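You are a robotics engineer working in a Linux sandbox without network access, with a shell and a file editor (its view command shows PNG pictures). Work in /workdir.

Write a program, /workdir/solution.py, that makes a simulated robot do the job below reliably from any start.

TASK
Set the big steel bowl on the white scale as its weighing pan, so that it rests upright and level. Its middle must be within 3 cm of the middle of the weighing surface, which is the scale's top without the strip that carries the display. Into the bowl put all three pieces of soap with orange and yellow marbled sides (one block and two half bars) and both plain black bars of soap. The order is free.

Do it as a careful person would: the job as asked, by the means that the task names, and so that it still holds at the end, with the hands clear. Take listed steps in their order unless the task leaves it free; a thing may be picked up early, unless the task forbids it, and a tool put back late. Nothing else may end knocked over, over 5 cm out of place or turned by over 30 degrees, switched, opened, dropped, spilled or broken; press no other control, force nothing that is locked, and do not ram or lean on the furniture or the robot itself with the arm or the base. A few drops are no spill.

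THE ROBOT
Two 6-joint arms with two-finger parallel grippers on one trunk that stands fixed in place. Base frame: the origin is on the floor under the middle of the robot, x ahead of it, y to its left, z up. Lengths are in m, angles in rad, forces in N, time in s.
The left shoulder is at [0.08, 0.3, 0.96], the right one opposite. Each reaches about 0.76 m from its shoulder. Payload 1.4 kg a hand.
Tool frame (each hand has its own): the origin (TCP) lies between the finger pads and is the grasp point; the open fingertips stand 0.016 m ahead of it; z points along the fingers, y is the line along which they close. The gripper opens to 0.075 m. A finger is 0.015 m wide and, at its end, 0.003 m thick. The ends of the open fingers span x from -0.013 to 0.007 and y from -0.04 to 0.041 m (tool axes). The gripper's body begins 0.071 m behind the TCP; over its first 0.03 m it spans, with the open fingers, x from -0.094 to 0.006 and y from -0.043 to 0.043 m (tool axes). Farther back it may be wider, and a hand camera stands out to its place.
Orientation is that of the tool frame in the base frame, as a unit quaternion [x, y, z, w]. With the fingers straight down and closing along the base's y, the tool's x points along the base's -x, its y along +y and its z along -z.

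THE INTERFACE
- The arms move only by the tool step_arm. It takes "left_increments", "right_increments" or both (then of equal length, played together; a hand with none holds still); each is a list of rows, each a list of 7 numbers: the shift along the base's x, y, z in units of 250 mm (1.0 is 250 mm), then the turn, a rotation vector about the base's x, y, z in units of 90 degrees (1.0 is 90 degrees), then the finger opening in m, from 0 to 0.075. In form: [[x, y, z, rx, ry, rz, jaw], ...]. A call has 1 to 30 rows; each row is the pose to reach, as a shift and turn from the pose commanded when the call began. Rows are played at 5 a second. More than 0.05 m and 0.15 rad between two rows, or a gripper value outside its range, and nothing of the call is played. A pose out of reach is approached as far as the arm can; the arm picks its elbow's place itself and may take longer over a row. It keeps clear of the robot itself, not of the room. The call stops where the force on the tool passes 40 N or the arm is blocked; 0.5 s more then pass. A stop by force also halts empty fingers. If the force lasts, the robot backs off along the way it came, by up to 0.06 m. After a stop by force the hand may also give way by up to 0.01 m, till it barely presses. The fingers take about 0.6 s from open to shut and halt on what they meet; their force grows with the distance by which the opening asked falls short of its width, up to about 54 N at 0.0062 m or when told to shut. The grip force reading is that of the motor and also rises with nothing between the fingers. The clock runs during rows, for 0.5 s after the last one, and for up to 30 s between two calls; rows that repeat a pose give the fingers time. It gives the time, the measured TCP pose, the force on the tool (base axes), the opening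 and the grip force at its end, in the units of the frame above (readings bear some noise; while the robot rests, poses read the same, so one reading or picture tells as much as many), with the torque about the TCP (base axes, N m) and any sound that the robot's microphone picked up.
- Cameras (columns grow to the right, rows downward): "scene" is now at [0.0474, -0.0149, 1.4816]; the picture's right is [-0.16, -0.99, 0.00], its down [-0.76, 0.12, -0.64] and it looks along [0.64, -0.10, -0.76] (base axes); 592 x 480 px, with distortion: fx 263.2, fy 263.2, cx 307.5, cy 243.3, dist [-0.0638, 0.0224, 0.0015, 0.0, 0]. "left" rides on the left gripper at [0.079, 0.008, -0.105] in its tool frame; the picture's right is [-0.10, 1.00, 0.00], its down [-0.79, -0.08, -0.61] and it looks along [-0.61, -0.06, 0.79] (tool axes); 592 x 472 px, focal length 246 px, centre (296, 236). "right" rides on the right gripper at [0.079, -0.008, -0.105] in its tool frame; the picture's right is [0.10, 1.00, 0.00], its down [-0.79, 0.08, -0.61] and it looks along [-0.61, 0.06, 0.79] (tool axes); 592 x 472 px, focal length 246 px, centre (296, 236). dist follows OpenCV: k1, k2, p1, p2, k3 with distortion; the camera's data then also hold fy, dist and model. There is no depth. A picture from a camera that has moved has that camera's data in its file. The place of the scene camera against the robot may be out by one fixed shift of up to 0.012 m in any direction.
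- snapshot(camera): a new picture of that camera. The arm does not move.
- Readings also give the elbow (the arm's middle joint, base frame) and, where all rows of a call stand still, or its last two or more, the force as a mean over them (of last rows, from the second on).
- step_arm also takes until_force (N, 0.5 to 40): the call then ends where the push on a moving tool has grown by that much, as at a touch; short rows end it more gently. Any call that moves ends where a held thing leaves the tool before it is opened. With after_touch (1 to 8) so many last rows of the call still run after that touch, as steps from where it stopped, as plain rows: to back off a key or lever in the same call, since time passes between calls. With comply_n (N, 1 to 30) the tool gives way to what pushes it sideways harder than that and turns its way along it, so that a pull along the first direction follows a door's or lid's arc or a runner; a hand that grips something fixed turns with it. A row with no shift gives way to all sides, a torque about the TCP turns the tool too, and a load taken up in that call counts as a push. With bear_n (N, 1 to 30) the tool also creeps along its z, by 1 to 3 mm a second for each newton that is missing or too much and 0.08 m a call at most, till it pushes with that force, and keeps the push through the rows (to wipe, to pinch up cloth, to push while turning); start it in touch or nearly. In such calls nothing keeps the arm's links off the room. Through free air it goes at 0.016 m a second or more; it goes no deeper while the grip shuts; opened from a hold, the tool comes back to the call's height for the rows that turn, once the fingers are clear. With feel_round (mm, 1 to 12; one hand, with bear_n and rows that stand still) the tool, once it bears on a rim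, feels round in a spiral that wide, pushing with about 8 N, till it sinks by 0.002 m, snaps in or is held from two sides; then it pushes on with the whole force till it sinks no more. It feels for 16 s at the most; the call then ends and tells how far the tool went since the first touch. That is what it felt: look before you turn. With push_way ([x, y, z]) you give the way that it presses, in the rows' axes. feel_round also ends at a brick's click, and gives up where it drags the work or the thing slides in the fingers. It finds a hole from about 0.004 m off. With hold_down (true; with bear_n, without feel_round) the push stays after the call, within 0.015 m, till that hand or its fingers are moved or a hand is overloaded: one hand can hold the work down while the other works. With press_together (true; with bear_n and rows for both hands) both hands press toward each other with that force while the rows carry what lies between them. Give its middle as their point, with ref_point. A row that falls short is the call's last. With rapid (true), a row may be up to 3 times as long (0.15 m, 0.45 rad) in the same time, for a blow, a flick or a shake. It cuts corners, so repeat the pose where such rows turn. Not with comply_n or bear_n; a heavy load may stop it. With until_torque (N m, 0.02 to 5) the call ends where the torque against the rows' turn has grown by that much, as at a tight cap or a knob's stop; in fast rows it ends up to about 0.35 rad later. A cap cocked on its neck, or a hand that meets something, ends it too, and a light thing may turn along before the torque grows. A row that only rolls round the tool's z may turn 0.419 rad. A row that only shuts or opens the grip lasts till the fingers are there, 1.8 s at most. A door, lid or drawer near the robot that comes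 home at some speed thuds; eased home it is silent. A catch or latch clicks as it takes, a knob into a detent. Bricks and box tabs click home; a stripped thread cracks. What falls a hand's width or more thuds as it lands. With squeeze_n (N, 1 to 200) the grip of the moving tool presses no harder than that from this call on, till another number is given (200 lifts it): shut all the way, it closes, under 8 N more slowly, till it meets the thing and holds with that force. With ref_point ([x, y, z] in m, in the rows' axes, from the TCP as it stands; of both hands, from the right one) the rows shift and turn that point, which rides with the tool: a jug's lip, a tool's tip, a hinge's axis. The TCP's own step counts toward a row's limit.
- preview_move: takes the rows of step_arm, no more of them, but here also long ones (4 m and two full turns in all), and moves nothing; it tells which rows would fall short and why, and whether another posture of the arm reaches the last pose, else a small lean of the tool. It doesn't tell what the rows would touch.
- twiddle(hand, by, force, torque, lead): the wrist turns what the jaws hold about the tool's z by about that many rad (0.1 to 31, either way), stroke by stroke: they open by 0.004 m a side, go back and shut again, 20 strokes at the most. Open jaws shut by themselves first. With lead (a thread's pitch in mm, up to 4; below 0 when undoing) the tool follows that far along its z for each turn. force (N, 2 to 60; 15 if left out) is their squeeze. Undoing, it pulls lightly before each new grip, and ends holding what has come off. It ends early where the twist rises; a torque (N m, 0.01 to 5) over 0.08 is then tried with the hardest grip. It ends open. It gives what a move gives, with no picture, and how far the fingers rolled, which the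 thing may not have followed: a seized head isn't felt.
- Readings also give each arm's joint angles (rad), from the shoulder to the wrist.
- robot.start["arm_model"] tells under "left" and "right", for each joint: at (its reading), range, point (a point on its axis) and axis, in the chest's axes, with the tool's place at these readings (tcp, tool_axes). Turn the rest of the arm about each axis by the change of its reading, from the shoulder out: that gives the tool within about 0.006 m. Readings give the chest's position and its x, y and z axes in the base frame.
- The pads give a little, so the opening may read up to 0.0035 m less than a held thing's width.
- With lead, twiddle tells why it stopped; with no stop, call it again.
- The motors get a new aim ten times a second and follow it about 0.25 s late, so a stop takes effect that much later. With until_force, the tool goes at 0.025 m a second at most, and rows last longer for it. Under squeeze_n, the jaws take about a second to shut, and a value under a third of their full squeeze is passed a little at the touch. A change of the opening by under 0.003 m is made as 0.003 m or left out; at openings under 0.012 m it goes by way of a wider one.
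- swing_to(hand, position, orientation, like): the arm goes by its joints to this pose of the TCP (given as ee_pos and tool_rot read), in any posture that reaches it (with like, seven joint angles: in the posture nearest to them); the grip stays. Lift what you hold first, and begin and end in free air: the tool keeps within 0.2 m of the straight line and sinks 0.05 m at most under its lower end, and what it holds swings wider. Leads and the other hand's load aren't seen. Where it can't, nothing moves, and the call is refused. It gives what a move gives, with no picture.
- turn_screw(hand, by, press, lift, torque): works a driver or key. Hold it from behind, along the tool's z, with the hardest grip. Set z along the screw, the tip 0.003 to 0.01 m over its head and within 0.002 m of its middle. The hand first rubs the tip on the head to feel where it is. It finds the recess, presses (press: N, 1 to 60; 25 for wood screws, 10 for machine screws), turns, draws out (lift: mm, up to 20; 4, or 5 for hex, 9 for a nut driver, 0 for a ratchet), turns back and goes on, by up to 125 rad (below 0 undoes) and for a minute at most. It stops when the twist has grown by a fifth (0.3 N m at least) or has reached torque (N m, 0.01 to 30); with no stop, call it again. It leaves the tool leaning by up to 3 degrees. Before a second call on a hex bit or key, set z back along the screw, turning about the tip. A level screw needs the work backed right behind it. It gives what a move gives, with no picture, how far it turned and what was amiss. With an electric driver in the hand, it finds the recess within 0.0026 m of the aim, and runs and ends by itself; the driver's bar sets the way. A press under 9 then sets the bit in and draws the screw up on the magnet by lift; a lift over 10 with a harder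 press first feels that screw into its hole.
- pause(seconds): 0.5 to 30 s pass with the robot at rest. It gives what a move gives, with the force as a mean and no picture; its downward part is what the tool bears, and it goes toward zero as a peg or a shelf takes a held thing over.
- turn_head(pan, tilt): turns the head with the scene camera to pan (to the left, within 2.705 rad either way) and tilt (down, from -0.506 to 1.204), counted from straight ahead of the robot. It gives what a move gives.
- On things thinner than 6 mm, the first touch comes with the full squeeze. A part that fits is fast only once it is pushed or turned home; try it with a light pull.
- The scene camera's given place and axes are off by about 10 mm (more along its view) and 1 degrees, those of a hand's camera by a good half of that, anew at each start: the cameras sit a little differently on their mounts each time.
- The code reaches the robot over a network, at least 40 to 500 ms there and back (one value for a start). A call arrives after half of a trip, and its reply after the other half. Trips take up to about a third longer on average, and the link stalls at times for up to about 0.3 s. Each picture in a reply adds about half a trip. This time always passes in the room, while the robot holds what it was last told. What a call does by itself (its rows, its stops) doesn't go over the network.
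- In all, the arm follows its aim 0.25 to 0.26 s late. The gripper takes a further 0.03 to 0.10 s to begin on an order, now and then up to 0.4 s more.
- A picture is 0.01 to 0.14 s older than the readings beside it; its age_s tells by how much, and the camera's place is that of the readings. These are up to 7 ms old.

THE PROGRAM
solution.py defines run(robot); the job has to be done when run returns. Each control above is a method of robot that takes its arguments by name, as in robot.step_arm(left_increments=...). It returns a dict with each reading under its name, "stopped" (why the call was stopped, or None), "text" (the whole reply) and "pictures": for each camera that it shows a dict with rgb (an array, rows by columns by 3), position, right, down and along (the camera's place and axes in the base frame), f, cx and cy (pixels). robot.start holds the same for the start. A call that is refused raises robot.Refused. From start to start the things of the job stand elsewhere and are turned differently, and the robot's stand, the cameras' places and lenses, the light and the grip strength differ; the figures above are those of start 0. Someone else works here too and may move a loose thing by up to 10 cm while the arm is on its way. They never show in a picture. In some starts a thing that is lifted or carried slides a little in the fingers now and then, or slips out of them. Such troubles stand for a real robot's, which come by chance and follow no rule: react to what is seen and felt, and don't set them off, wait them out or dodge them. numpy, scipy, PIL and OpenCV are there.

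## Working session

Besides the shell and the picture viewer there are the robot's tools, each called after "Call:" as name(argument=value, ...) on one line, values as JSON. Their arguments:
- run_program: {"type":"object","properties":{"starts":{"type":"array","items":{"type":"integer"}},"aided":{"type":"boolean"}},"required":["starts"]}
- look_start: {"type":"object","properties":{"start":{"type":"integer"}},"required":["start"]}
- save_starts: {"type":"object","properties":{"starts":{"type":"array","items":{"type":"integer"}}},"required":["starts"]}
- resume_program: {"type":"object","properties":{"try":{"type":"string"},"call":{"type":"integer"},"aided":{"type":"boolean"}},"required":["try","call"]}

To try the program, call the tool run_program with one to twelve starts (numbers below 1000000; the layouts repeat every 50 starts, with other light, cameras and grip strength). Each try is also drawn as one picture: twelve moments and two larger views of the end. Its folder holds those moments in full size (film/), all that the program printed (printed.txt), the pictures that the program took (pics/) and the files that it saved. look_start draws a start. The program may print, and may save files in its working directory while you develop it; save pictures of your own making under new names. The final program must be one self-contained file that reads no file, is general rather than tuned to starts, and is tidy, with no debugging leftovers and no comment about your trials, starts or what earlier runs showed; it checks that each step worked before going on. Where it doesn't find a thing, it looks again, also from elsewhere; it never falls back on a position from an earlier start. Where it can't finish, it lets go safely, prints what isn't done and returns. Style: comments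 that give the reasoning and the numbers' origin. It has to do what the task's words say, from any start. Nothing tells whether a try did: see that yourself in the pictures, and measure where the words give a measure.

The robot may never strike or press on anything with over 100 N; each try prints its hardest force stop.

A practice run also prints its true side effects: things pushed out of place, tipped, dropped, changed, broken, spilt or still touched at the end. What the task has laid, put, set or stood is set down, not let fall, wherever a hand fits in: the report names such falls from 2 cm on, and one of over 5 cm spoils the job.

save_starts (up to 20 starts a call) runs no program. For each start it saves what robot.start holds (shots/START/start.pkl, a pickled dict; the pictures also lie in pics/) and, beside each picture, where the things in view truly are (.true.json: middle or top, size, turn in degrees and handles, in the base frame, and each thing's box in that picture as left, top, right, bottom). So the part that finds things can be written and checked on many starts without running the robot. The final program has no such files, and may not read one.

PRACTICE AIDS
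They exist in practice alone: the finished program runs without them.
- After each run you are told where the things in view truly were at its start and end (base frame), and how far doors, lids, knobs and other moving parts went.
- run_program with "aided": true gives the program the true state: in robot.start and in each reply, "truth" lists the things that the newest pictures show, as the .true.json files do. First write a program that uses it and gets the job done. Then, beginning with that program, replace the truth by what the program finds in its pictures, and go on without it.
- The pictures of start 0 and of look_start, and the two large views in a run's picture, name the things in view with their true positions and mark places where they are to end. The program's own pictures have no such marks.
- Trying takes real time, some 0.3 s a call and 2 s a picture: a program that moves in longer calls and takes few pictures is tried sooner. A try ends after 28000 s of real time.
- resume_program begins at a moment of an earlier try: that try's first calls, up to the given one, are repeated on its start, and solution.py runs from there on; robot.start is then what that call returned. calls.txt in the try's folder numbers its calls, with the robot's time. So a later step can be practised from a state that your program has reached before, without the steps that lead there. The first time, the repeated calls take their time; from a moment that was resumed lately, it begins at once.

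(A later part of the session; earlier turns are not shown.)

```bash
cd /workdir; cat src/p1.py src/p2.py
```

```text
"""Set the steel bowl on the scale and lay the marbled and the black soap into it.

The head camera finds the things by matching their outlines and colours. The right hand
carries the bowl by its rim; the soap is then moved piece by piece. The arms are soft and read
some degrees off, so each hand looks with its own camera before it grips or enters the bowl,
and it feels a set-down from how the arm falls behind its command. The bench is looked over
again after every step, so whatever was moved or has slipped is taken from where it then lies.

Lengths are in m and angles in rad, in the base frame. A pose is a pair (position, axes).
Most functions take whole stacks of candidates along their leading dimensions.
"""
import copy
import functools
import itertools
from collections import Counter

import cv2
import numpy as np
from scipy.spatial.transform import Rotation

# Sizes of the furniture and the things, measured on them.
BENCH = 0.86                                   # height of the bench top
STOCK_FROM, STOCK_HEIGHT = 0.098, 0.085        # other soap fills the bench behind a front strip
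SCALE = np.array([0.22, 0.17, 0.018])
DISPLAY_STRIP = 0.036                          # along one short side of the scale's top
RIM_HEIGHT, RIM_OUTER, RIM_INNER = 0.124, 0.129, 0.1225
BOWL_R = np.array([0, 0.05, 0.07, 0.084, 0.101, 0.111, 0.117, 0.12, 0.129])    # wall profile
BOWL_Z = np.array([0, 0.0001, 0.012, 0.025, 0.05, 0.075, 0.1, 0.122, 0.124])
SOAP = {'marbled block': (0.088, 0.042, 0.035),                                # longest side first
        'marbled half bar': (0.089, 0.037, 0.022),
        'black bar': (0.088, 0.058, 0.027)}
WANTED = Counter({'marbled block': 1, 'marbled half bar': 2, 'black bar': 2})

OPEN = 0.075
UP = np.array([0.0, 0.0, 1.0])
FINGERS_DOWN = np.diag([-1.0, 1.0, -1.0])
CORNERS = np.array(list(itertools.product((-0.5, 0.5), repeat=3)))
FLAT_CIRCLE = np.array([(np.cos(angle), np.sin(angle), 0) for angle in np.arange(24) * np.pi / 12])
RANDOM = np.random.default_rng(0)


class Setback(Exception):
    """A step did not go as it should; the bench has to be looked at afresh."""


# ------------------------------------------------------------------------------- geometry

def rotation(vector):
    return Rotation.from_rotvec(vector).as_matrix()


def turn_between(first, second):
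    """The rotation vector that takes the first axes to the second."""
    return Rotation.from_matrix(second @ np.swapaxes(first, -1, -2)).as_rotvec()


def about(axis, angle):
    """Rotation about the x, y or z axis (0, 1 or 2)."""
    i, j = (axis + 1) % 3, (axis + 2) % 3
    matrix = np.zeros(np.shape(angle) + (3, 3))
    matrix[..., axis, axis] = 1
    matrix[..., i, i] = matrix[..., j, j] = np.cos(angle)
    matrix[..., j, i] = np.sin(angle)
    matrix[..., i, j] = -np.sin(angle)
    return matrix


def hand_axes(heading, tilt, bank=0.0):
    """Fingers down, then tilted towards the heading; bank tips the line they close along."""
    return about(2, heading) @ about(0, bank) @ about(1, -tilt) @ FINGERS_DOWN


def vector(x, y, z):
    return np.stack(np.broadcast_arrays(x, y, z), -1).astype(float)


def length(vectors):
    return np.sqrt(np.einsum('...i,...i', vectors, vectors))


def placed(points, position, axes):
    """Points of a body, in the frame in which the body has this pose."""
    return points @ np.swapaxes(axes, -1, -2) + position[..., None, :]


def short_of(wanted, value):
    return np.maximum(0, wanted - value)


def minimise(cost, mean, spread, rounds=14, batch=200):
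    """Cross-entropy search: the costs here are cheap in batches but have kinks and side minima."""
    mean = np.array(mean, float)
    best, covariance = mean, np.diag(np.square(spread))
    for _ in range(rounds):
        trials = RANDOM.multivariate_normal(mean, covariance, batch, check_valid='ignore')
        trials[0], trials[1] = best, mean
        costs = cost(trials)
        elite = trials[np.argsort(costs)[:batch // 10]]
        covariance = 0.25 * covariance + 0.75 * (elite - mean).T @ (elite - mean) / len(elite)
        best, mean = elite[0], elite.mean(0)
    return best, costs.min()


class Box:
    """A cuboid. Its size is given along its own axes."""

    def __init__(self, kind, centre, axes, size):
        self.kind, self.axes = kind, axes
        self.centre, self.size = np.array(centre, float), np.array(size, float)

    def moved(self, shift, yaw=0.0):
        return Box(self.kind, self.centre + shift, about(2, yaw) @ self.axes, self.size)

    @property
    def leans(self):
        return self.axes[2, 2] < 0.9999

    @property
    def bottom(self):
        return self.centre[2] - abs(self.axes[2]) @ self.size / 2

    @property
    def top(self):
        return 2 * self.centre[2] - self.bottom

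    def corners(self):
        return placed(CORNERS * self.size, self.centre, self.axes)

    def skin(self):
        """Points on its faces, at most about 15 mm apart."""
        steps = [np.linspace(-0.5, 0.5, int(np.ceil(side / 0.015)) + 1) for side in self.size]
        grid = np.array(list(itertools.product(*steps)))
        return placed(grid[abs(grid).max(1) > 0.49] * self.size, self.centre, self.axes)

    def gap(self, points):
        """Distance of points from it, below zero inside."""
        over = abs((points - self.centre) @ self.axes) - self.size / 2
        deepest = np.maximum(np.maximum(over[..., 0], over[..., 1]), over[..., 2])
        return length(np.maximum(over, 0)) + np.minimum(deepest, 0)


def standing(kind, size, tipped=(0, 0, 0)):
    """A box over the origin with its lowest corner at height zero."""
    box = Box(kind, np.zeros(3), rotation(tipped), size)
    return box.moved(-box.bottom * UP)


def wall_table():
    """Distance from the bowl's wall, by radius and height, in steps of 2 mm."""
    along = np.linspace(0, len(BOWL_R) - 1, 250)
    wall_r, wall_z = (np.interp(along, range(len(part)), part) for part in (BOWL_R, BOWL_Z))
    r, z = np.mgrid[0:0.2:0.002, -0.03:0.2:0.002]
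    return np.hypot(r[..., None] - wall_r, z[..., None] - wall_z).min(-1) - 0.003


class Bowl:
    WALL = wall_table()

    def __init__(self, foot, axes=np.eye(3)):
        self.foot, self.axes = np.array(foot, float), axes

    @property
    def rim(self):
        return self.foot + self.axes[..., 2] * RIM_HEIGHT

    def gap(self, points):
        local = (points - self.foot) @ self.axes
        i = np.hypot(local[..., 0], local[..., 1]) / 0.002 + 0.5
        j = (local[..., 2] + 0.03) / 0.002 + 0.5
        rows, columns = self.WALL.shape
        return self.WALL[np.minimum(i, rows - 1).astype(int), np.clip(j, 0, columns - 1).astype(int)]

    def outside(self, points):
        """How far points lie outside the bowl taken as a solid."""
        local = points - self.foot
        return np.maximum(local[..., 2] - RIM_HEIGHT, length(local[..., :2]) - np.interp(local[..., 2], BOWL_Z, BOWL_R))

    def above_floor(self, points):
        """Height of points over the bowl's inside, which lies 3 to 4 mm within the profile."""
        local = points - self.foot
        r = np.hypot(local[..., 0], local[..., 1]) + 0.004
        return local[..., 2] - 0.003 - np.interp(r, BOWL_R, BOWL_Z)

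    def skin(self):
        angle = np.linspace(0, 2 * np.pi, 36, endpoint=False)[:, None]
        return placed(vector(BOWL_R * np.cos(angle), BOWL_R * np.sin(angle), BOWL_Z).reshape(-1, 3), self.foot, self.axes)


# --------------------------------------------------------------------------------- vision

def ramp(value, low, high):
    return np.clip((value - low) / (high - low), 0, 1)


class View:
    """A picture with its camera, its edges by direction, and what its colours could be."""
    WAYS = 12                                                 # edge directions, 15 degrees apart

    def __init__(self, picture, position=None, axes=None):
        given = np.array([picture[name] for name in ('right', 'down', 'along')]).T
        self.position = np.array(picture['position']) if position is None else position
        self.axes = given if axes is None else axes
        self.focal = np.array([picture['f'], picture.get('fy', picture['f'])])
        self.middle = np.array([picture['cx'], picture['cy']])
        rgb = np.ascontiguousarray(picture['rgb'], np.float32) / 255
        if 'dist' in picture:
            lens = np.vstack([np.c_[np.diag(self.focal), self.middle], UP])
            rgb = cv2.undistort(rgb, lens, np.array(picture['dist'], float))
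        self.rgb = rgb
        self.seen = np.pad(np.ones(np.subtract(rgb.shape[:2], 6), np.float32), 3)
        self.edges = {0: self.find_edges()}
        self.colours = {}

    def find_edges(self):
        # The square root lifts the faint edges of the black bars.
        smooth = cv2.GaussianBlur(np.sqrt(self.rgb + 0.004), (0, 0), 0.7)
        gx, gy = (cv2.Sobel(smooth, cv2.CV_32F, *order) / 8 for order in ((1, 0), (0, 1)))
        xx, xy, yy = (cv2.GaussianBlur(product.sum(2), (0, 0), 0.5) for product in (gx * gx, gx * gy, gy * gy))
        # Dividing by the strongest response nearby makes faint and strong edges count alike
        # and keeps their crests sharp; 0.012 is what the grain of a picture gives.
        norm = 0.55 * cv2.dilate(np.sqrt(xx + yy), np.ones((5, 5))) + 0.012 * 0.55
        ways = np.arange(self.WAYS) * 2 * np.pi / self.WAYS
        return np.array([np.sqrt(np.maximum(0, (xx - yy) * np.cos(way) + 2 * xy * np.sin(way) - 0.7 * (xx + yy)))
                         / norm for way in ways], np.float32)

    def judge_colours(self, bench_points):
        """Rate each pixel as marbled, black or white, against the bare bench in this very light."""
        rgb = cv2.GaussianBlur(self.rgb, (0, 0), 0.7) + 0.03
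        red, green, blue = np.log(rgb).transpose(2, 0, 1)
        pixels = self.pixels(bench_points[None])
        usable = self.at(self.seen, pixels) > 0.5
        if usable.sum() < 20:
            pixels, usable = self.middle * RANDOM.uniform(0, 2, (1, 500, 2)), np.ones((1, 500), bool)
        warm, bright = red - blue, red - np.percentile(self.at(red, pixels)[usable], 60)
        warmer = warm - np.clip(np.median(self.at(warm, pixels)[usable]), 0.3, 0.8)
        pink = red - green - 0.27 * warm                       # the same for the bench in sun and shade
        pink -= np.clip(np.median(self.at(pink, pixels)[usable]), 0, 0.03)
        swirls = np.sqrt(cv2.GaussianBlur(np.square(green - cv2.medianBlur(green, 5)), (0, 0), 1.5))
        self.colours = {
            # Shadows on the bench and the clay bars are as deep an orange as the marbling, but darker.
            'marbled': ramp(warmer + 0.8 * np.minimum(bright, 0), 0.08, 0.32) * ramp(bright, -0.7, -0.45),
            # A marbled face that looks up is as pale as the bench, but has swirls: 0.04 against 0.01.
            'swirled': ramp(swirls, 0.018, 0.033) * ramp(warmer, -0.05, 0.1) * ramp(bright, -0.55, -0.35),
            # The crust on one face is pink, and turns brown in the shade.
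            'crust': np.maximum(ramp(pink, 0.025, 0.06) * ramp(bright + pink, -0.3, -0.15) * ramp(warmer - 4 * pink, -0.03, -0.18),
                                ramp(pink, 0.05, 0.09) * ramp(bright, -0.7, -0.5) * ramp(warm, 1.6, 1.35)),
            # The black bars' tops shine blue-grey; their sides are very dark and tinted by the bench.
            'black': np.maximum(ramp(warm, 0.3, 0.1) * ramp(bright, -0.25, -0.55),
                                ramp(red - green, 0.45, 0.33) * ramp(bright, -0.95, -1.25)),
            'dark': ramp(bright, -0.35, -0.75),
            'white': ramp(abs(warm), 0.22, 0.1) * ramp(bright, -0.3, -0.1)}

    def squaring_turn(self, doubt):
        """The turn that squares the camera with the room, to about half a degree.

        The long lines in sight (bench, stock, walls, window) mostly run along the base's axes, so
        the plane through the camera and such a line holds one of these axes.
        """
        lines = cv2.createLineSegmentDetector().detect((255 * np.sqrt(self.rgb.mean(2))).astype(np.uint8))[0]
        ends = np.zeros((1, 2, 2)) if lines is None else lines.reshape(-1, 2, 2)
        ends = ends[(self.at(self.seen, ends).min(1) > 0.5) & (length(ends[:, 0] - ends[:, 1]) > 12)]
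        sizes = length(ends[:, 0] - ends[:, 1])
        rays = vector(*np.moveaxis((ends - self.middle) / self.focal, -1, 0), 1) @ self.axes.T
        normals = np.cross(rays[:, 0], rays[:, 1])
        normals /= length(normals)[:, None]

        def cost(tolerance):
            def rate(turns):
                off = abs(normals @ np.swapaxes(rotation(turns), 1, 2)).min(2) / np.hypot(tolerance, 0.35 / sizes)
                return 0.004 * np.square(turns / doubt).sum(1) - weighted(np.exp(-off ** 2 / 2), np.minimum(sizes, 120))
            return rate

        starts = [minimise(cost(tolerance), np.zeros(3), 1.5 * doubt, 7, 300)[0] for tolerance in (0.03, 0.015, 0.008)]
        return min((minimise(cost(0.004), start, [0.012] * 3, 8, 150) for start in starts), key=lambda fit: fit[1])[0]

    def pixels(self, points):
        local = (points - self.position) @ self.axes
        return local[..., :2] / np.maximum(local[..., 2:], 0.01) * self.focal + self.middle

    @staticmethod
    def at(image, pixels):
        return cv2.remap(image.astype(np.float32, copy=False), pixels.astype(np.float32), None, cv2.INTER_LINEAR)

    def outline(self, points, margin):
        """A mask of the pixels that a convex body covers."""
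        mask = np.zeros(self.seen.shape, np.uint8)
        cv2.fillConvexPoly(mask, cv2.convexHull(np.round(self.pixels(points)).astype(np.int32)), 1)
        return cv2.dilate(mask, np.ones((2 * margin + 1,) * 2, np.uint8)) > 0

    def hide(self, points, margin):
        self.seen[self.outline(points, margin)] = 0

    def without(self, boxes):
        rest = copy.copy(self)
        rest.seen = self.seen.copy()
        for box in boxes:
            rest.hide(box.corners(), 1)
        return rest

    def change(self, earlier, points):
        """The share of a body's outline in which an earlier picture from the same place is different."""
        difference = abs(cv2.GaussianBlur(self.rgb - earlier.rgb, (0, 0), 1.2)).max(2)
        return weighted(difference.ravel() > 0.1, self.outline(points, 0).ravel())

    def along(self, first, second, blur):
        """Edge strength along short pieces of line, and whether each piece is in sight."""
        if blur not in self.edges:
            widen = np.ones((2 * blur - 1,) * 2, np.uint8)
            self.edges[blur] = np.array([cv2.GaussianBlur(cv2.dilate(way, widen), (0, 0), blur)
                                         for way in self.edges[0]])
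        first, second = self.pixels(first), self.pixels(second)
        step, pixels = second - first, (first + second) / 2
        way = np.round(np.arctan2(step[..., 0], -step[..., 1]) * self.WAYS / np.pi) % self.WAYS
        seen = self.at(self.seen, pixels)
        rows, columns = self.seen.shape
        pixels[..., 1] += way * rows
< truncated lines 317-330 >
...a], normals[b]))
        if way.any():
            edges += [((normals[a] + normals[b]) / 2 + t * way, way, a, b) for t in np.linspace(-0.38, 0.38, 8)]
    for a, s, t in itertools.product(range(6), (-0.3, 0, 0.3), (-0.3, 0, 0.3)):
        faces.append((normals[a] / 2 + s * normals[(a + 1) % 3] + t * normals[(a + 2) % 3], a))
    return [normals] + [np.array(column) for rows in (edges, faces) for column in zip(*rows)]


NORMALS, EDGE_AT, EDGE_WAY, EDGE_FACE_A, EDGE_FACE_B, FACE_AT, FACE_OF = unit_box()


def colour_of(box):
    return box.kind.split()[0]


def face_colours(view, box, centre, axes):
    """For points on the faces of a box at each of these poses: how well the colour fits there, and
    what share of the box's picture the point stands for (none if it is hidden)."""
    eye = np.einsum('ni,nij->nj', view.position - centre, axes)
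    area = np.maximum(eye @ NORMALS.T - np.tile(box.size, 2) / 2, 1e-9)[:, FACE_OF] / box.size[FACE_OF % 3]
    pixels = view.pixels(placed(FACE_AT * box.size, centre, axes))
    fitting = view.at(view.colours[colour_of(box)], pixels)
    if colour_of(box) == 'marbled':                            # the crust is the block's end, a half bar's narrow side
        crusted = FACE_OF % 3 == np.argsort(box.size)[2 if box.kind == 'marbled block' else 1]
        fitting = np.max([fitting, view.at(view.colours['crust'], pixels) * np.where(crusted, 0.9, 0.2),
                          view.at(view.colours['swirled'], pixels) * 0.8 * (~crusted & (FACE_OF == 2))], 0)
    return fitting, area / area.sum(1, keepdims=True) * view.at(view.seen, pixels)


def box_score(view, box, centre, axes, blur):
    """How well a box fits at each of these poses: its edges, and its colour inside but not just around it."""
    eye = np.einsum('ni,nij->nj', view.position - centre, axes)
    facing = eye @ NORMALS.T > np.tile(box.size, 2) / 2
    a, b = facing[:, EDGE_FACE_A], facing[:, EDGE_FACE_B]
    share = (EDGE_WAY @ box.size) * np.sqrt(1.01 - np.square(eye / length(eye)[:, None] @ EDGE_WAY.T))
    ends = [placed((EDGE_AT + end * EDGE_WAY) * box.size, centre, axes) for end in (-0.02, 0.02)]
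    strength, seen = view.along(*ends, blur)
    edges = weighted(strength, share * (a | b) * seen, 0.1 * (share * (a | b)).sum(1))
    pixels = view.pixels(placed(EDGE_AT * (box.size + 0.012), centre, axes))
    around = weighted(view.at(view.colours[colour_of(box)], pixels), share * (a ^ b) * view.at(view.seen, pixels))
    return edges + 0.5 * (weighted(*face_colours(view, box, centre, axes), 0.1) - around)


def stack_score(view, box, below, centre, axes, blur):
    """The same for a box that lies on its like, of height below. The seam between them hardly shows."""
    score = box_score(view, box, centre, axes, blur)
    if below < 0.01:
        return score
    stack = Box(box.kind, box.centre, box.axes, box.size + below * UP)
    return (score + box_score(view, stack, centre - below / 2 * axes[..., 2], axes, blur)) / 2


def rim_score(view, centre, axes, blur):
    """How well the two circles of the bowl's lip fit, for each pose of the rim's middle."""
    angle = np.linspace(0, 2 * np.pi, 90, endpoint=False)[:, None]
    radius, height = np.array([RIM_OUTER, RIM_INNER]), np.array([0, -0.0015])
    ends = [placed(vector(radius * np.cos(angle + end), radius * np.sin(angle + end), height).reshape(-1, 3),
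                   centre, axes) for end in (-0.01, 0.01)]
    strength, seen = view.along(*ends, blur)
    near = np.sqrt(length(view.pixels(ends[0]) - view.pixels(ends[1])))     # the near part tells more
    return weighted(strength, seen * near, doubt=15)


def in_batches(score, trials):
    return np.concatenate([score(trials[at:at + 2000]) for at in range(0, len(trials), 2000)])


def bench_grid(front, depth, step):
    """Places on the bench from its front edge back, over the width that the arms can reach."""
    x, y = np.mgrid[front:front + depth:step, -0.75:0.8:step]
    return vector(x, y, BENCH).reshape(-1, 3)


def find_front(view):
    """The x of the bench's front edge: the long line with the lit top behind it and shade before."""
    x, y = np.meshgrid(np.arange(0.25, 0.7, 0.002), np.arange(-0.45, 0.55, 0.01), indexing='ij')
    strength, seen = view.along(vector(x, y - 0.002, BENCH), vector(x, y + 0.002, BENCH), 1)
    top, side = (view.at(view.rgb[..., 1], view.pixels(vector(x + step, y, BENCH))) for step in (0.008, -0.008))
    score = weighted(strength * (top - side), seen, doubt=20)
    return x[score.argmax(), 0] if score.max() > 0.04 else None


def refine_box(view, box, spread=0.004, blur=0):
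    """Slide and turn a box on its support till it fits best; gives the box and its score."""
    def cost(trials):
        return -box_score(view, box, box.centre + vector(*trials.T[:2], 0), about(2, trials[:, 2]) @ box.axes, blur)
    best, lowest = minimise(cost, np.zeros(3), [spread, spread, 0.008 / box.size[:2].max()], 8, 100)
    return box.moved(vector(*best[:2], 0), best[2]), -lowest


def search_box(view, box, places, tries, blur=0):
    """The best fits of a standing box on one of these places, turned in any way."""
    names = ('marbled', 'swirled') + ('crust',) * bool(blur) if colour_of(box) == 'marbled' else (colour_of(box),)
    patch = cv2.blur(np.max([view.colours[name] for name in names] + [1 - view.seen], 0), (7, 7))
    places = places[view.at(patch, view.pixels(places[:, None] + box.centre))[:, 0] > 0.3]
    if not len(places):
        return []
    yaws = np.arange(24 if box.leans else 12) * np.pi / 12
    trials = np.c_[np.repeat(places, len(yaws), 0), np.tile(yaws, len(places))]
    scores = in_batches(lambda some: box_score(view, box, some[:, :3] + box.centre, about(2, some[:, 3]) @ box.axes,
                                               2 * blur or 1), trials)
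    found = []
    while len(found) < tries and scores.max() > 0:
        best = trials[scores.argmax()]
        found.append(refine_box(view, box.moved(best[:3], best[3]), blur=blur))
        scores[length(trials[:, :3] - best[:3]) < 0.03] = 0
    return found


PLATE = standing('white plate', [*SCALE[:2], 0.002])           # of the scale only its top shows


def refine_scale(view, scale):
    plate, score = refine_box(view, Box(PLATE.kind, scale.centre + UP * SCALE[2] / 2, scale.axes, PLATE.size))
    return Box('scale', plate.centre - UP * SCALE[2] / 2, plate.axes, SCALE), score


def find_scale(view, front):
    """The scale, with its x axis towards the display; None if it isn't in sight."""
    found = search_box(view, PLATE, bench_grid(front + 0.07, 0.2, 0.008) + UP * (SCALE[2] - 0.001), 8)
    plate, score = max(found, key=lambda fit: fit[1], default=(None, 0))
    if score < 0.6:
        return None
    # The display and its key darken one end of the top more than the maker's name does the other.
    x, y = np.mgrid[0.07:0.1:0.002, -0.07:0.07:0.002]
    ends = [view.at(view.rgb[..., 0], view.pixels(placed(vector(way * x, y, 0), plate.centre, plate.axes)))
            for way in (1, -1)]
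    reverse = np.argmax([np.mean(np.percentile(end, 80) - end) for end in ends])
    return Box('scale', plate.centre - UP * SCALE[2] / 2, plate.axes @ about(2, np.pi * reverse), SCALE)


def refine_bowl(view, room, bowl, spread=0.004):
    def cost(places):
        bowls = room.bowl_at(places)
        return -rim_score(view, bowls.rim, bowls.axes, 0)
    best, lowest = minimise(cost, bowl.foot[:2], [spread] * 2, 6, 100)
    return room.bowl_at(best), -lowest


def find_bowl(view, room):
    """The bowl, standing on the bench or the scale; None if it isn't in sight."""
    places = bench_grid(room.front, 0.36, 0.006)[:, :2]
    angle = np.linspace(-2, 2, 16)
    wall = vector(0.105 * np.cos(angle), 0.105 * np.sin(angle), 0)

    def score(some):
        # The wall mirrors the dim room, which tells the bowl from other round things.
        bowls = room.bowl_at(some)
        dark = view.at(view.colours['dark'], view.pixels(bowls.rim[:, None] + wall)).mean(1)
        return rim_score(view, bowls.rim, bowls.axes, 1) + 0.15 * dark

    bowl, fit = refine_bowl(view, room, room.bowl_at(places[in_batches(score, places).argmax()]))
    return bowl if fit > 0.25 else None


def range_error(view, room, bowl):
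    """The camera's error along its view, from how large the scale and the bowl look."""
    position, sight = view.position, (room.pan - view.position) / length(room.pan - view.position)
    shifts = np.linspace(-0.042, 0.042, 15)
    scores = []
    for shift in shifts:
        view.position = position + shift * sight
        scores.append(0.5 * refine_scale(view, room.scale)[1] + refine_bowl(view, room, bowl, 0.008)[1] - 15 * shift ** 2)
    view.position = position
    return shifts[np.convolve(scores, (1, 2, 1), 'same').argmax()] * sight


def resting_ways(kind, may_lean):
    """How a piece may rest, alone or stacked on its like: the box that shows, the count, and a
    discount on its score for the ways that it would seldom come to."""
    long, wide, thin = SOAP[kind]
    flat, on_edge, upright = (long, wide, thin), (long, thin, wide), (wide, thin, long)
    level = {'marbled block': [(upright, 1, 0), (flat, 1, 0.03), (on_edge, 1, 0.05)],
             'marbled half bar': [(on_edge, 2, 0), (on_edge, 1, 0), (flat, 1, 0.02), (upright, 1, 0.15)],
             'black bar': [(flat, 2, 0), (flat, 1, 0), (on_edge, 1, 0.05), (upright, 1, 0.1)]}[kind]
    ways = [(standing(kind, np.multiply(size, (1, 1, count))), count, discount) for size, count, discount in level]
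    if may_lean:                                               # on a neighbour, with an end or a long side
        tips = [(0, 0.38, 0), (0, 0.78, 0), (0, 1.18, 0), (0.5, 0, 0)]
        ways += [(standing(kind, size, tipped), 1, 0.08) for size in (flat, on_edge) for tipped in tips]
    return ways


def credit(view, box, room):
    """What speaks for or against a fit besides its score, from where all the pieces last were seen.

    Clay and charcoal bars in the stock come near the wanted soap in colour and score up to 0.67.
    But a piece either lies where one did before, or it has brought its colour with it.
    """
    pose, corners = (box.centre[None], box.axes[None]), box.corners()
    now, shown = face_colours(view, box, *pose)
    if shown.sum() < 0.4 or weighted(now, shown, 0.1)[0] < 0.3 or room.bowl.outside(corners).min() < -0.008:
        return -1
    if any(piece.kind == box.kind and piece.gap(box.centre) < 0.005 for piece in room.settled):
        return 0.05
    if room.background is None:
        return -1.5 * np.clip(box.centre[0] - room.front - STOCK_FROM, 0, 0.1)
    if min(length(box.centre - place) for place in [room.bowl.foot] + [piece.centre for piece in room.settled]) > 0.25:
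        return -1                                              # farther than it could tumble or be moved
    if room.stock_gap(corners).min() < -0.01 and room.view.change(room.background, corners) < 0.25:
        return -1
    before, bare = face_colours(room.background, box, *pose)
    brought = ((now - 2 * before) * np.minimum(shown, bare)).sum()
    return brought * (0.15 if brought > 0 else 0.6) - 0.06 * ramp(room.stock_gap(corners).min(), -0.005, -0.02)


def explain(view, room, missing, may_lean):
    """The set of boxes that best explains the picture, with no more of a kind than are missing."""
    places = bench_grid(room.front + 0.005, 0.26, 0.006)
    places[:, 2] = room.level_at(places)
    in_strip = places[:, 0] < room.front + STOCK_FROM
    fits = []
    for kind, part in itertools.product(missing, (in_strip, ~in_strip)):
        for way, count, discount in resting_ways(kind, may_lean):
            if count <= missing[kind]:
                for box, score in search_box(view, way, places[part], 2 if way.leans else 4):
                    worth = (score + credit(view, box, room) - discount - 0.52) * count      # true fits: 0.55 to 1.1
                    if worth > 0:
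                        fits.append((worth, count, box, view.outline(box.corners(), 0)))
    fits = sorted(fits, key=lambda fit: -fit[0])[:40]
    clash = [[(a[3] & b[3]).sum() > 0.35 * min(a[3].sum(), b[3].sum()) or a[2].gap(b[2].centre) < 0.005
              for a in fits] for b in fits]

    def best_set(chosen, left):
        options = [(sum(fits[i][0] for i in chosen), chosen)]
        for i in range(chosen[-1] + 1 if chosen else 0, len(fits)):
            _, count, box, _ = fits[i]
            if count <= left[box.kind] and not any(clash[i][j] for j in chosen):
                options.append(best_set(chosen + [i], left - Counter({box.kind: count})))
        return max(options)

    return [Box(box.kind, box.centre + UP * box.size[2] * ((level + 0.5) / count - 0.5), box.axes, box.size / (1, 1, count))
            for _, count, box, _ in (fits[i] for i in best_set([], missing)[1]) for level in range(count)]


def find_pieces(view, room, missing):
    """The missing pieces that show. Those not in their old places may lean, or be half hidden by the others."""
    # The bowl mirrors the soap, and the bench's edge would pass for the edge of a piece.
    view = view.without([Box('edge', (room.front, 0, BENCH), np.eye(3), (0.004, 1, 0))])
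    view.hide(room.bowl.skin(), 2)
    found = [piece for piece in explain(view, room, missing, False) if not room.strayed(piece)]
    more = explain(view.without(found), room, missing - Counter(piece.kind for piece in found), True)
    return found + [piece for piece in more if all(other.gap(piece.centre) > 0.005 for other in found)]


def other_ways(view, piece, room, fallen):
    """How a piece that was seen from afar may truly lie, each way with a discount on its score."""
    ways = [(piece, 0.08 * piece.leans)]
    if fallen:
        x, y = np.mgrid[-0.03:0.031:0.006, -0.03:0.031:0.006].reshape(2, -1)
        places = piece.centre + vector(x, y, 0)
        places[:, 2] = room.level_at(places)
        others = room.without(piece).pieces
        for other in others:                                   # it may also lie on top of one
            over = vector(*places.T[:2], other.centre[2])
            places = np.vstack([places, over[other.gap(over) < 0] + UP * (other.top - other.centre[2])])
        fits = [(score - discount, box, discount) for way, count, discount in resting_ways(piece.kind, True)
                if count == 1 for box, score in search_box(view, way, places, 2, blur=2)
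                if all(other.gap(box.centre) > 0.004 for other in others)]
        ways += [fit[1:] for fit in sorted(fits, key=lambda fit: -fit[0])[:5]]
    elif piece.bottom < room.level_at(piece.centre) + 0.005:
        # The two short sides are easily mixed up, most of all on an upright piece.
        upright = piece.size[2] == piece.size.max()
        size = piece.size[[1, 0, 2] if upright else [0, 2, 1]]
        ways.append((Box(piece.kind, piece.centre + UP * (size[2] - piece.size[2]) / 2, piece.axes, size), 0 if upright else 0.06))
    return ways
```

```bash
cd /workdir; sed -n 120,146p src/p2.py; cat src/p3.py
```

```text
            widen = np.ones((2 * blur - 1,) * 2, np.uint8)
            self.edges[blur] = np.array([cv2.GaussianBlur(cv2.dilate(way, widen), (0, 0), blur)
                                         for way in self.edges[0]])
        first, second = self.pixels(first), self.pixels(second)
        step, pixels = second - first, (first + second) / 2
        way = np.round(np.arctan2(step[..., 0], -step[..., 1]) * self.WAYS / np.pi) % self.WAYS
        seen = self.at(self.seen, pixels)
        rows, columns = self.seen.shape
        pixels[..., 1] += way * rows
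        return self.at(self.edges[blur].reshape(-1, columns), pixels) * seen, seen


def weighted(values, weights, doubt=0.0):
    """Weighted mean; doubt adds weight that counts as zero, so a sliver in sight proves little."""
    return (values * weights).sum(-1) / (weights.sum(-1) + doubt + 1e-12)


def unit_box():
    """Pieces of the edges and points of the faces of a unit cube, with the faces they belong to."""
    normals = np.vstack([np.eye(3), -np.eye(3)])
    edges, faces = [], []
    for a, b in itertools.combinations(range(6), 2):
        way = abs(np.cross(normals[a], normals[b]))
        if way.any():
            edges += [((normals[a] + normals[b]) / 2 + t * way, way, a, b) for t in np.linspace(-0.38, 0.38, 8)]
    for a, s, t in itertools.product(range(6), (-0.3, 0, 0.3), (-0.3, 0, 0.3)):
        faces.append((normals[a] / 2 + s * normals[(a + 1) % 3] + t * normals[(a + 2) % 3], a))
# ----------------------------------------------------------------------------- kinematics

# Link lengths and joint ranges, as the robot's arm model gives them.
UPPER_ARM, FOREARM, ELBOW_KINK, WRIST_LINK = 0.264, np.hypot(0.245, 0.06), np.arctan2(0.06, 0.245), 0.074
SHOULDER_OUT = 0.02
WRIST_TO_TCP = np.array([0.044, 0.0, 0.1663])
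WRIST_RANGE = np.array([1.535, 1.535, 2.059])                  # pitch, yaw and roll, either way
POINTING_AHEAD = np.array([[0.0, 0.0, 1.0], [0.0, 1.0, 0.0], [-1.0, 0.0, 0.0]])


def shoulder(side):
    return np.array([0.06, 0.3 * side, 0.96])


def joints_for(side, position, axes):
    """The six joint angles for a pose, and the length by which the arm could still stretch."""
    x, z = axes[..., 0], axes[..., 2]
    wrist = position - axes @ WRIST_TO_TCP - shoulder(side)
    swing = np.arctan2(wrist[..., 1], wrist[..., 0])
    c, s = np.cos(swing), np.sin(swing)
    pitch = np.arctan2(-z[..., 2], z[..., 0] * c + z[..., 1] * s)
    yaw = np.arcsin(np.clip(z[..., 1] * c - z[..., 0] * s, -1, 1))
    out = np.hypot(wrist[..., 0], wrist[..., 1]) - SHOULDER_OUT - WRIST_LINK * np.cos(pitch)
    up = wrist[..., 2] + WRIST_LINK * np.sin(pitch)
    span = np.hypot(out, up)
    bend = np.arccos(np.clip((span ** 2 - UPPER_ARM ** 2 - FOREARM ** 2) / (2 * UPPER_ARM * FOREARM), -1, 1))
    lift = np.arctan2(out, up) - np.arctan2(FOREARM * np.sin(bend), UPPER_ARM + FOREARM * np.cos(bend))
    unrolled = -vector(np.sin(pitch) * c, np.sin(pitch) * s, np.cos(pitch))
    roll = np.arctan2((np.cross(unrolled, x) * z).sum(-1), (unrolled * x).sum(-1))
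    flex = pitch - (lift + bend + ELBOW_KINK - np.pi / 2)
    return np.stack([swing, lift, bend, flex, yaw, roll], -1), UPPER_ARM + FOREARM - span


def pose_for(side, joints):
    swing, lift, bend, flex, yaw, roll = np.moveaxis(joints, -1, 0)
    pitch = lift + bend + ELBOW_KINK + flex - np.pi / 2
    out = SHOULDER_OUT + UPPER_ARM * np.sin(lift) + FOREARM * np.sin(lift + bend) + WRIST_LINK * np.cos(pitch)
    up = UPPER_ARM * np.cos(lift) + FOREARM * np.cos(lift + bend) - WRIST_LINK * np.sin(pitch)
    axes = about(2, swing) @ about(1, pitch) @ about(2, yaw) @ POINTING_AHEAD @ about(2, roll)
    return shoulder(side) + vector(out * np.cos(swing), out * np.sin(swing), up) + axes @ WRIST_TO_TCP, axes


def joint_slack(joints):
    """What is left of the tightest joint's range, at 0.1 m per rad so that it compares with lengths."""
    return 0.1 * np.minimum((WRIST_RANGE - abs(joints[..., 3:])).min(-1), 1.19 - abs(joints[..., 2] - 1.45))


def sensitivity(side, joints):
    """How the hand shifts and turns with each of the six joints, and with two shifts of the whole arm."""
    (position, axes), (moved, turned) = pose_for(side, joints), pose_for(side, joints + 1e-5 * np.eye(6))
    return np.c_[np.c_[moved - position, turn_between(axes, turned)].T / 1e-5, np.eye(6, 3), np.eye(6, 3)]


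@functools.lru_cache(maxsize=8)
def hand_shape(opening):
    """The hand as spheres in the tool frame: centres and radii. The first FINGER_SPHERES are fingers."""
    spheres = []
    for way in (1, -1):
        for t in (0, 0.1, 0.2, 0.32, 0.45, 0.6, 0.8, 1):        # from the tip of the wedge to its base
            radius = 0.0015 + 0.009 * t ** 1.5
            front, back = 0.006 - 0.002 * t - radius, -0.003 - 0.087 * t + radius
            spheres += [(x, way * (opening / 2 + radius), 0.015 - 0.076 * t, radius)
                        for x in (front, (front + back) / 2, back)]
    spheres += [(x, y, -0.086, 0.017) for x in (-0.079, -0.044, -0.009) for y in (-0.03, -0.01, 0.01, 0.03)]
    spheres += [(-0.044, 0, z, 0.035) for z in (-0.12, -0.145, -0.17)]                     # wrist
    spheres += [(x, 0, -0.123 + 0.12 * x, 0.007) for x in np.arange(-0.005, 0.07, 0.01)]   # camera stalk
    spheres += [(0.085, 0, -0.113, 0.021)]                                                 # camera
    spheres = np.array(spheres)
    return spheres[:, :3], spheres[:, 3]


FINGER_SPHERES = 48
# The finger's outline as its own camera sees it: x, distance outside the pad's face, z.
FINGER_OUTLINE = np.array([[-41, 0, -38], [-7.3, 0, 12], [8, 0.8, 14.5], [8.3, 7.2, -17.3], [6.5, 19.4, -41]]) / 1000


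# ------------------------------------------------------------------------------------ arms

class Arm:
    """One arm. It is told true poses and allows for how far its readings were seen to be off."""

    def __init__(self, robot, name):
        self.robot, self.name, self.side = robot, name, 1 if name == 'left' else -1
        self.note(robot.start)
        self.aim = self.reading                                # the pose last commanded
        self.opening = OPEN                                    # the opening last commanded
        self.load = np.zeros((0, 3))                           # points of what it holds, tool frame
        self.parted = self.load                                # where the last load left the hand
        self.held_width = 0.0
        self.origin, self.trail = [], []                       # joints where it lifted the load, and commands since
        self.head_error = np.zeros(2), 0.013                   # of the head camera in x and y, and its doubt
        self.forget()
        picture, (position, axes) = robot.start['pictures'][name], self.reading
        self.camera_at = (picture['position'] - position) @ axes
        self.camera_axes = axes.T @ np.array([picture[way] for way in ('right', 'down', 'along')]).T
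        self.calibrate_camera(picture)

    def forget(self):
        """Start afresh with the errors: an offset of each joint, a shift of the arm against the room
        as the head camera sees it, and a further shift against the thing at hand. The joints may be
        3 degrees off each, but in such a way that the TCP is out by only some millimetres at the
        bench's edge."""
        self.errors, self.covariance = np.zeros(12), np.diag(np.square([0.05] * 6 + [0] * 6))
        self.learn(sensitivity(self.side, np.array([0, 0.6, 0.8, 1.3, 0, 0]))[:3], np.zeros(3), 0.005 ** 2 * np.eye(3))
        self.errors[6:8], self.covariance[6:8, 6:8] = self.head_error[0], self.head_error[1] ** 2 * np.eye(2)

    def change_target(self):
        """Each thing has its own error of place, which says nothing about the next one's."""
        self.errors[9:] = self.covariance[9:] = self.covariance[:, 9:] = 0
        self.covariance[9:, 9:] = np.diag(np.square([0.005, 0.005, 0.002]))

    def learn(self, slopes, miss, noise):
        """A Kalman filter's update from three measures that depend on the errors with these slopes."""
        gain = self.covariance @ slopes.T @ np.linalg.inv(slopes @ self.covariance @ slopes.T + noise)
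        self.errors = self.errors + gain @ miss
        self.covariance = self.covariance - gain @ slopes @ self.covariance

    def note(self, reply):
        self.reading = (np.array(reply[self.name + '_ee_pos']),
                        Rotation.from_quat(reply[self.name + '_tool_rot']).as_matrix())
        self.joints = joints_for(self.side, *self.reading)[0]
        self.width = reply[self.name + '_gripper_width']

    def pose_at(self, joints):
        """Where the hand truly is when its joints read like this."""
        position, axes = pose_for(self.side, joints + self.errors[:6])
        return position + self.errors[6:9] + self.errors[9:], axes

    def joints_at(self, position, axes):
        """What the joints read at a true pose, and how far within the arm's reach it lies."""
        joints, spare = joints_for(self.side, position - self.errors[6:9] - self.errors[9:], axes)
        joints -= self.errors[:6]
        return joints, np.minimum(spare, joint_slack(joints))

    @property
    def pose(self):
        return self.pose_at(self.joints)

    @property
    def slopes(self):
        return sensitivity(self.side, self.joints + self.errors[:6])

    @property
    def doubt(self):
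        """How far the hand may be shifted and turned from its pose, as standard deviations."""
        return np.sqrt(np.diag(self.slopes @ self.covariance @ self.slopes.T))

    @property
    def holding(self):
        return len(self.load) > 0

    def slack(self, position, axes):
        return self.joints_at(position, axes)[1]

    def body(self, position, axes, opening):
        """The spheres of the hand at a pose, and two for the wrist's motor, which stands out ahead."""
        centres, radii = hand_shape(opening)
        wrist = position - axes @ WRIST_TO_TCP
        ahead = np.cross(axes[..., 2], np.cross(UP, wrist - shoulder(self.side)))
        motor = wrist[..., None, :] + (ahead / length(ahead)[..., None])[..., None, :] * [[0.04], [0.08]]
        return np.concatenate([placed(centres, position, axes), motor], -2), np.r_[radii, 0.035, 0.035]

    def within_reach(self, position, axes):
        """The nearest command (as read) that the joints allow: the robot ends a call at any other.
        The elbow stays bent by 15 degrees, as a straighter arm reads its friction as a large force."""
        joints, spare = joints_for(self.side, position, axes)
        if spare < 0.0045:
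            outward = position - axes @ WRIST_TO_TCP - shoulder(self.side) + WRIST_LINK * UP
            joints, _ = joints_for(self.side, position - outward / length(outward) * (0.0045 - spare), axes)
        joints[3:] = np.clip(joints[3:], 0.01 - WRIST_RANGE, WRIST_RANGE - 0.01)
        return pose_for(self.side, joints)

    def eased(self, position, axes):
        """A pose to look from. High and far out, the wrist can't point the fingers as steeply down."""
        sideways = np.cross(position - shoulder(self.side), UP)
        choices = rotation(np.linspace(0, 0.5, 26)[:, None] * sideways / length(sideways)) @ axes
        return position, choices[np.minimum(self.slack(position, choices), 0.008).argmax()]

    def play(self, poses, pace=0.03, hold=0):
        """Command poses (as read) in turn, at most pace per row; hold adds rows at the last one."""
        path = [self.aim]
        for position, axes in (self.within_reach(*pose) for pose in poses):
            start, start_axes = path[-1]
            turn = turn_between(start_axes, axes)
            count = int(np.ceil(max(length(position - start) / pace, length(turn) / (4 * pace), 0.01)))
            path += [(start + (position - start) * k / count, rotation(turn * k / count) @ start_axes)
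                     for k in range(1, count + 1)]
        path = path[1:] + path[-1:] * hold
        while path:
            part, path = path[:30], path[30:]
            rows = [[*(position - self.aim[0]) / 0.25, *turn_between(self.aim[1], axes) / (np.pi / 2), self.opening]
                    for position, axes in part]
            reply = self.robot.step_arm(**{self.name + '_increments': rows})
            self.note(reply)
            # After a stop or a row out of reach the robot counts on from where the hand is.
            short = 'out of reach' in reply['text']
            self.aim = self.reading if reply['stopped'] or short else part[-1]
            if self.holding and self.width < self.held_width / 2:
                self.part_with_load()
                raise Setback('the load slipped out of the fingers')
            if reply['stopped']:
                raise Setback('the arm was stopped: %s' % reply['stopped'])
            done = 1 + np.argmin([length(pose[0] - self.aim[0]) for pose in part]) if short else len(part)
            self.trail += part[:done]
            if short and part[done:] + path:
                return self.play(part[done:] + path, pace)

    def set_opening(self, opening, ease=0.0):
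        """Move the fingers; ease shifts the command meanwhile, so that the arm stops pressing."""
        self.opening = float(np.clip(opening, 0, OPEN))
        self.play([(self.aim[0] + ease, self.aim[1])], hold=4)

    def move(self, position, axes, pace=0.015, tolerance=0.002):
        """Go straight to a pose and work off the sag and the friction, which are up to 2 cm."""
        goal, goal_axes = pose_for(self.side, self.joints_at(position, axes)[0])
        for attempt in range(5):
            miss, turn = goal - self.reading[0], turn_between(self.reading[1], goal_axes)
            if attempt and length(miss) < tolerance * (1 + attempt / 4) and length(turn) < 0.025:
                break
            gain = 0.8 if attempt else 1.0
            # The arm is a spring of about 0.3 N per mm: these bounds keep a blocked hand near 10 N.
            lead = np.clip(self.aim[0] + gain * miss - goal, -0.022, (0.025, 0.022, 0.06))
            lead_turn = np.clip(turn_between(goal_axes, rotation(gain * turn) @ self.aim[1]), -0.12, 0.12)
            self.play([(goal + lead, rotation(lead_turn) @ goal_axes)], pace)

    def approach(self, position, axes):
        """Move in between things, and go no farther if the hand doesn't get there."""
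        self.move(position, axes, 0.01)
        if length(position - self.pose[0]) > 0.007:
            raise Setback("something is in the hand's way")

    def feel(self, way, distance, press=0.009):
        """Step along a way till the hand falls behind its command by press; gives by how much it has.

        The force readings drown in the joints' friction, but a light touch holds the soft arm back.
        A free hand keeps its lag to within 4 mm, once the first step has taken up the friction.
        """
        start, lags = self.reading[0], []
        while (self.reading[0] - start) @ way < distance and len(lags) < distance / 0.005 + 5:
            self.play([(self.aim[0] + 0.005 * way, self.aim[1])])
            lags.append((self.aim[0] - self.reading[0]) @ way)
            behind = lags[-1] - np.median(lags[:4])
            if behind > press:
                break
        return max(behind, 0)

    def take(self, points, width):
        """Shut the fingers on a thing, given by its points, and check its width between them."""
        opening = self.opening
        self.set_opening(0)
        found = self.width
        if abs(found - width) > 0.011:
            self.set_opening(opening)
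            raise Setback('the fingers shut to %.0f mm instead of %.0f mm' % (1000 * found, 1000 * width))
        position, axes = self.pose
        self.load, self.held_width = (points - position) @ axes, found
        self.origin, self.trail = [self.joints], []

    def lift(self, position, axes):
        self.move(position, axes, 0.01, 0.006)
        self.origin, self.trail = self.origin + [self.joints], []

    def part_with_load(self):
        self.load, self.parted = self.load[:0], placed(self.load, *self.pose)

    def let_go(self, ease=0.0):
        """Open by 9 mm a side: enough to free the load, and little to push its neighbours with."""
        self.part_with_load()
        self.set_opening(self.held_width + 0.018, ease)

    def back_out(self):
        """Return the load along the way it came, and rise between straight up and the fingers' line."""
        if self.holding:
            self.play(self.trail[::-1], 0.02)
            for joints in self.origin[::-1]:
                self.move(*self.pose_at(joints), 0.01, 0.003)
            self.let_go()
        way = UP - self.aim[1][:, 2]
        self.play([(self.aim[0] + way / way[2] * np.clip(1.1 - self.aim[0][2], 0, 0.11), self.aim[1])], 0.015)

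    def travel(self, position, axes, room):
        """Go to a pose in an arc that keeps the hand and its load clear of the room's things."""
        first, last = self.joints, self.joints_at(position, axes)[0]
        coarse = np.r_[0:FINGER_SPHERES:4, 2:FINGER_SPHERES:7, FINGER_SPHERES:FINGER_SPHERES + 23:2, -3:0]
        t = (1 - np.cos(np.linspace(0, np.pi, 21))) / 2         # closer together near both ends
        # The arc is the joints' straight way plus three bows. The wrist keeps the hand's attitude
        # against the bows of the three big joints, and has one bow of its own.
        keeping = np.c_[np.eye(3), [0, -1, -1], np.zeros((3, 2))]
        bows = np.array([np.outer(np.sin(waves * np.pi * t), joints) for waves, some in
                         ((1, keeping), (2, keeping), (3, keeping), (1, np.eye(6)[3:])) for joints in some])

        def arcs(trials):
            return first + np.outer(t, last - first) + np.tensordot(trials, bows, 1)

        def cost(trials):
            joints = arcs(trials)
            at, turned = self.pose_at(joints)
            points, radii = self.body(at, turned, max(self.width, self.opening))
            points, radii = points[..., coarse, :], radii[coarse]
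            gaps = (room.clearance(points) - radii).min(-1)
            steps, risk = length(np.diff(at, axis=1)), 0
            if self.holding:
                gaps = np.minimum(gaps, room.clearance(placed(self.load[::3], at, turned), nearer_stock=0.02).min(-1))
                risk = room.drop_risk(at + turned @ self.load.mean(0))[:, 1:]
            # 35 mm covers the sag, a load that droops, and the corners that the lagging arm cuts.
            # Near an end that has less room, the hand only has to draw away steadily.
            margins = np.minimum(0.035, np.minimum(*(gaps[:, end] + 0.3 * length(at - at[:, end]) for end in ([0], [-1]))))
            return ((steps * (1 + risk) + 6 * steps ** 2).sum(1) + 400 * np.square(short_of(margins, gaps)).sum(1)
                    + 30 * short_of(0.006, joint_slack(joints)).sum(1) + 0.15 * np.square(trials).sum(1)
                    + 3 * short_of(min(0.3, first[2], last[2]), joints[..., 2]).sum(1))

        raised = np.zeros(12)
        raised[1] = -0.2 * min(1, 8 * length(position - self.pose[0]))
        best, _ = minimise(cost, raised, np.repeat([0.14, 0.07, 0.04, 0.14], 3), 20, 150)
        path = list(zip(*pose_for(self.side, arcs(best)[1:])))
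        self.play([(at + 0.006 * UP, turned) for at, turned in path])       # the arm hangs about 6 mm low

    def look(self):
        """A view from the hand's camera, squared with the room, with the hand and its load masked."""
        view = View(self.robot.snapshot(camera=self.name)['pictures'][self.name], self.camera_at, self.camera_axes)
        centres, radii = hand_shape(self.width)
        lumps = centres[:, None] + radii[:, None, None] * NORMALS
        half = FINGER_SPHERES // 2
        for part in (lumps[:half], lumps[half:FINGER_SPHERES], self.load, CORNERS * (0.1, 0.12, 0.04) - (0.04, 0, 0.076)):
            if len(part):
                view.hide(part.reshape(-1, 3), 4)
        # From one look to the next the joints' play and the links' bending change.
        self.covariance = self.covariance + np.diag(np.square([0.003] * 6 + [0.0005] * 3 + [0.003, 0.003, 0.001]))
        view.axes = self.pose[1] @ self.camera_axes
        self.learn(self.slopes[3:], view.squaring_turn(self.doubt[3:] + 0.008), 0.01 ** 2 * np.eye(3))
        position, axes = self.pose
        view.position, view.axes = position + axes @ self.camera_at, axes @ self.camera_axes
        return view

    def calibrate_camera(self, picture):
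        """Find where the camera really sits, from the open fingers in a picture: it may be 8 mm off."""
        view = View(picture, self.camera_at, self.camera_axes)
        t = np.linspace(0, len(FINGER_OUTLINE) - 1, 41)
        line = np.array([np.interp(t, range(len(FINGER_OUTLINE)), part) for part in FINGER_OUTLINE.T]).T
        fingers = np.array([(line + (0, OPEN / 2, 0)) * (1, way, 1) for way in (1, -1)])
        ends = fingers[:, :-1].reshape(-1, 3), fingers[:, 1:].reshape(-1, 3)
        best = np.zeros(3)
        for blur, spread in ((3, 0.005), (0, 0.0015)):
            best, lowest = minimise(lambda some: -view.along(*(end - some[:, None] for end in ends), blur)[0].mean(1),
                                    best, [spread] * 3, 8, 400)
        if -lowest > 0.3:                                      # the fingers score 0.4 to 0.65
            self.camera_at = self.camera_at + best

    def locate(self, pivot, score, loose=0.0):
        """Fit a thing that is expected at pivot to the hand's view. It stands level at a known
        height, unless it is loose (up to 1): then it may lean in any way.

        score(centres, turns, blur) rates poses of the thing. Gives the score, the rotation that
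        it has turned by, and how far from its expected place it shows against the fingers.
        """
        doubt = np.r_[self.doubt[:3] + (0.005, 0.005, 0.002), 0.008, 0.008, 0.12]
        doubt += loose * np.array([0.004, 0.004, 0.008, 0.2, 0.2, 0.1])

        def cost(blur):
            return lambda some: (0.008 * np.square(some / doubt).sum(1)
                                 - score(pivot + some[:, :3], rotation(some[:, 3:]), blur))

        tipping = 1 if loose else 0.3
        spreads = [doubt * (scale, scale, 1, tipping, tipping, scale) for scale in (0.5, 1, 1.5, 2.5)]
        coarse = [minimise(cost(4), np.zeros(6), spread, 6, 400)[0] for spread in spreads]
        middle = [minimise(cost(2), start, doubt * 0.5, 7, 200)[0] for start in coarse]
        best, _ = min((minimise(cost(0), start, doubt * 0.25, 8, 200) for start in middle), key=lambda fit: fit[1])
        best, lowest = minimise(cost(0), best, doubt * 0.15, 12, 200)
        if loose:
            return -lowest, rotation(best[3:]), best[:3]
        # What a level thing seems to lean by is the hand's own error.
        return -lowest, about(2, best[5]), best[:3] + np.cross(best[3:] * (1, 1, 0), self.pose[0] - pivot)
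```

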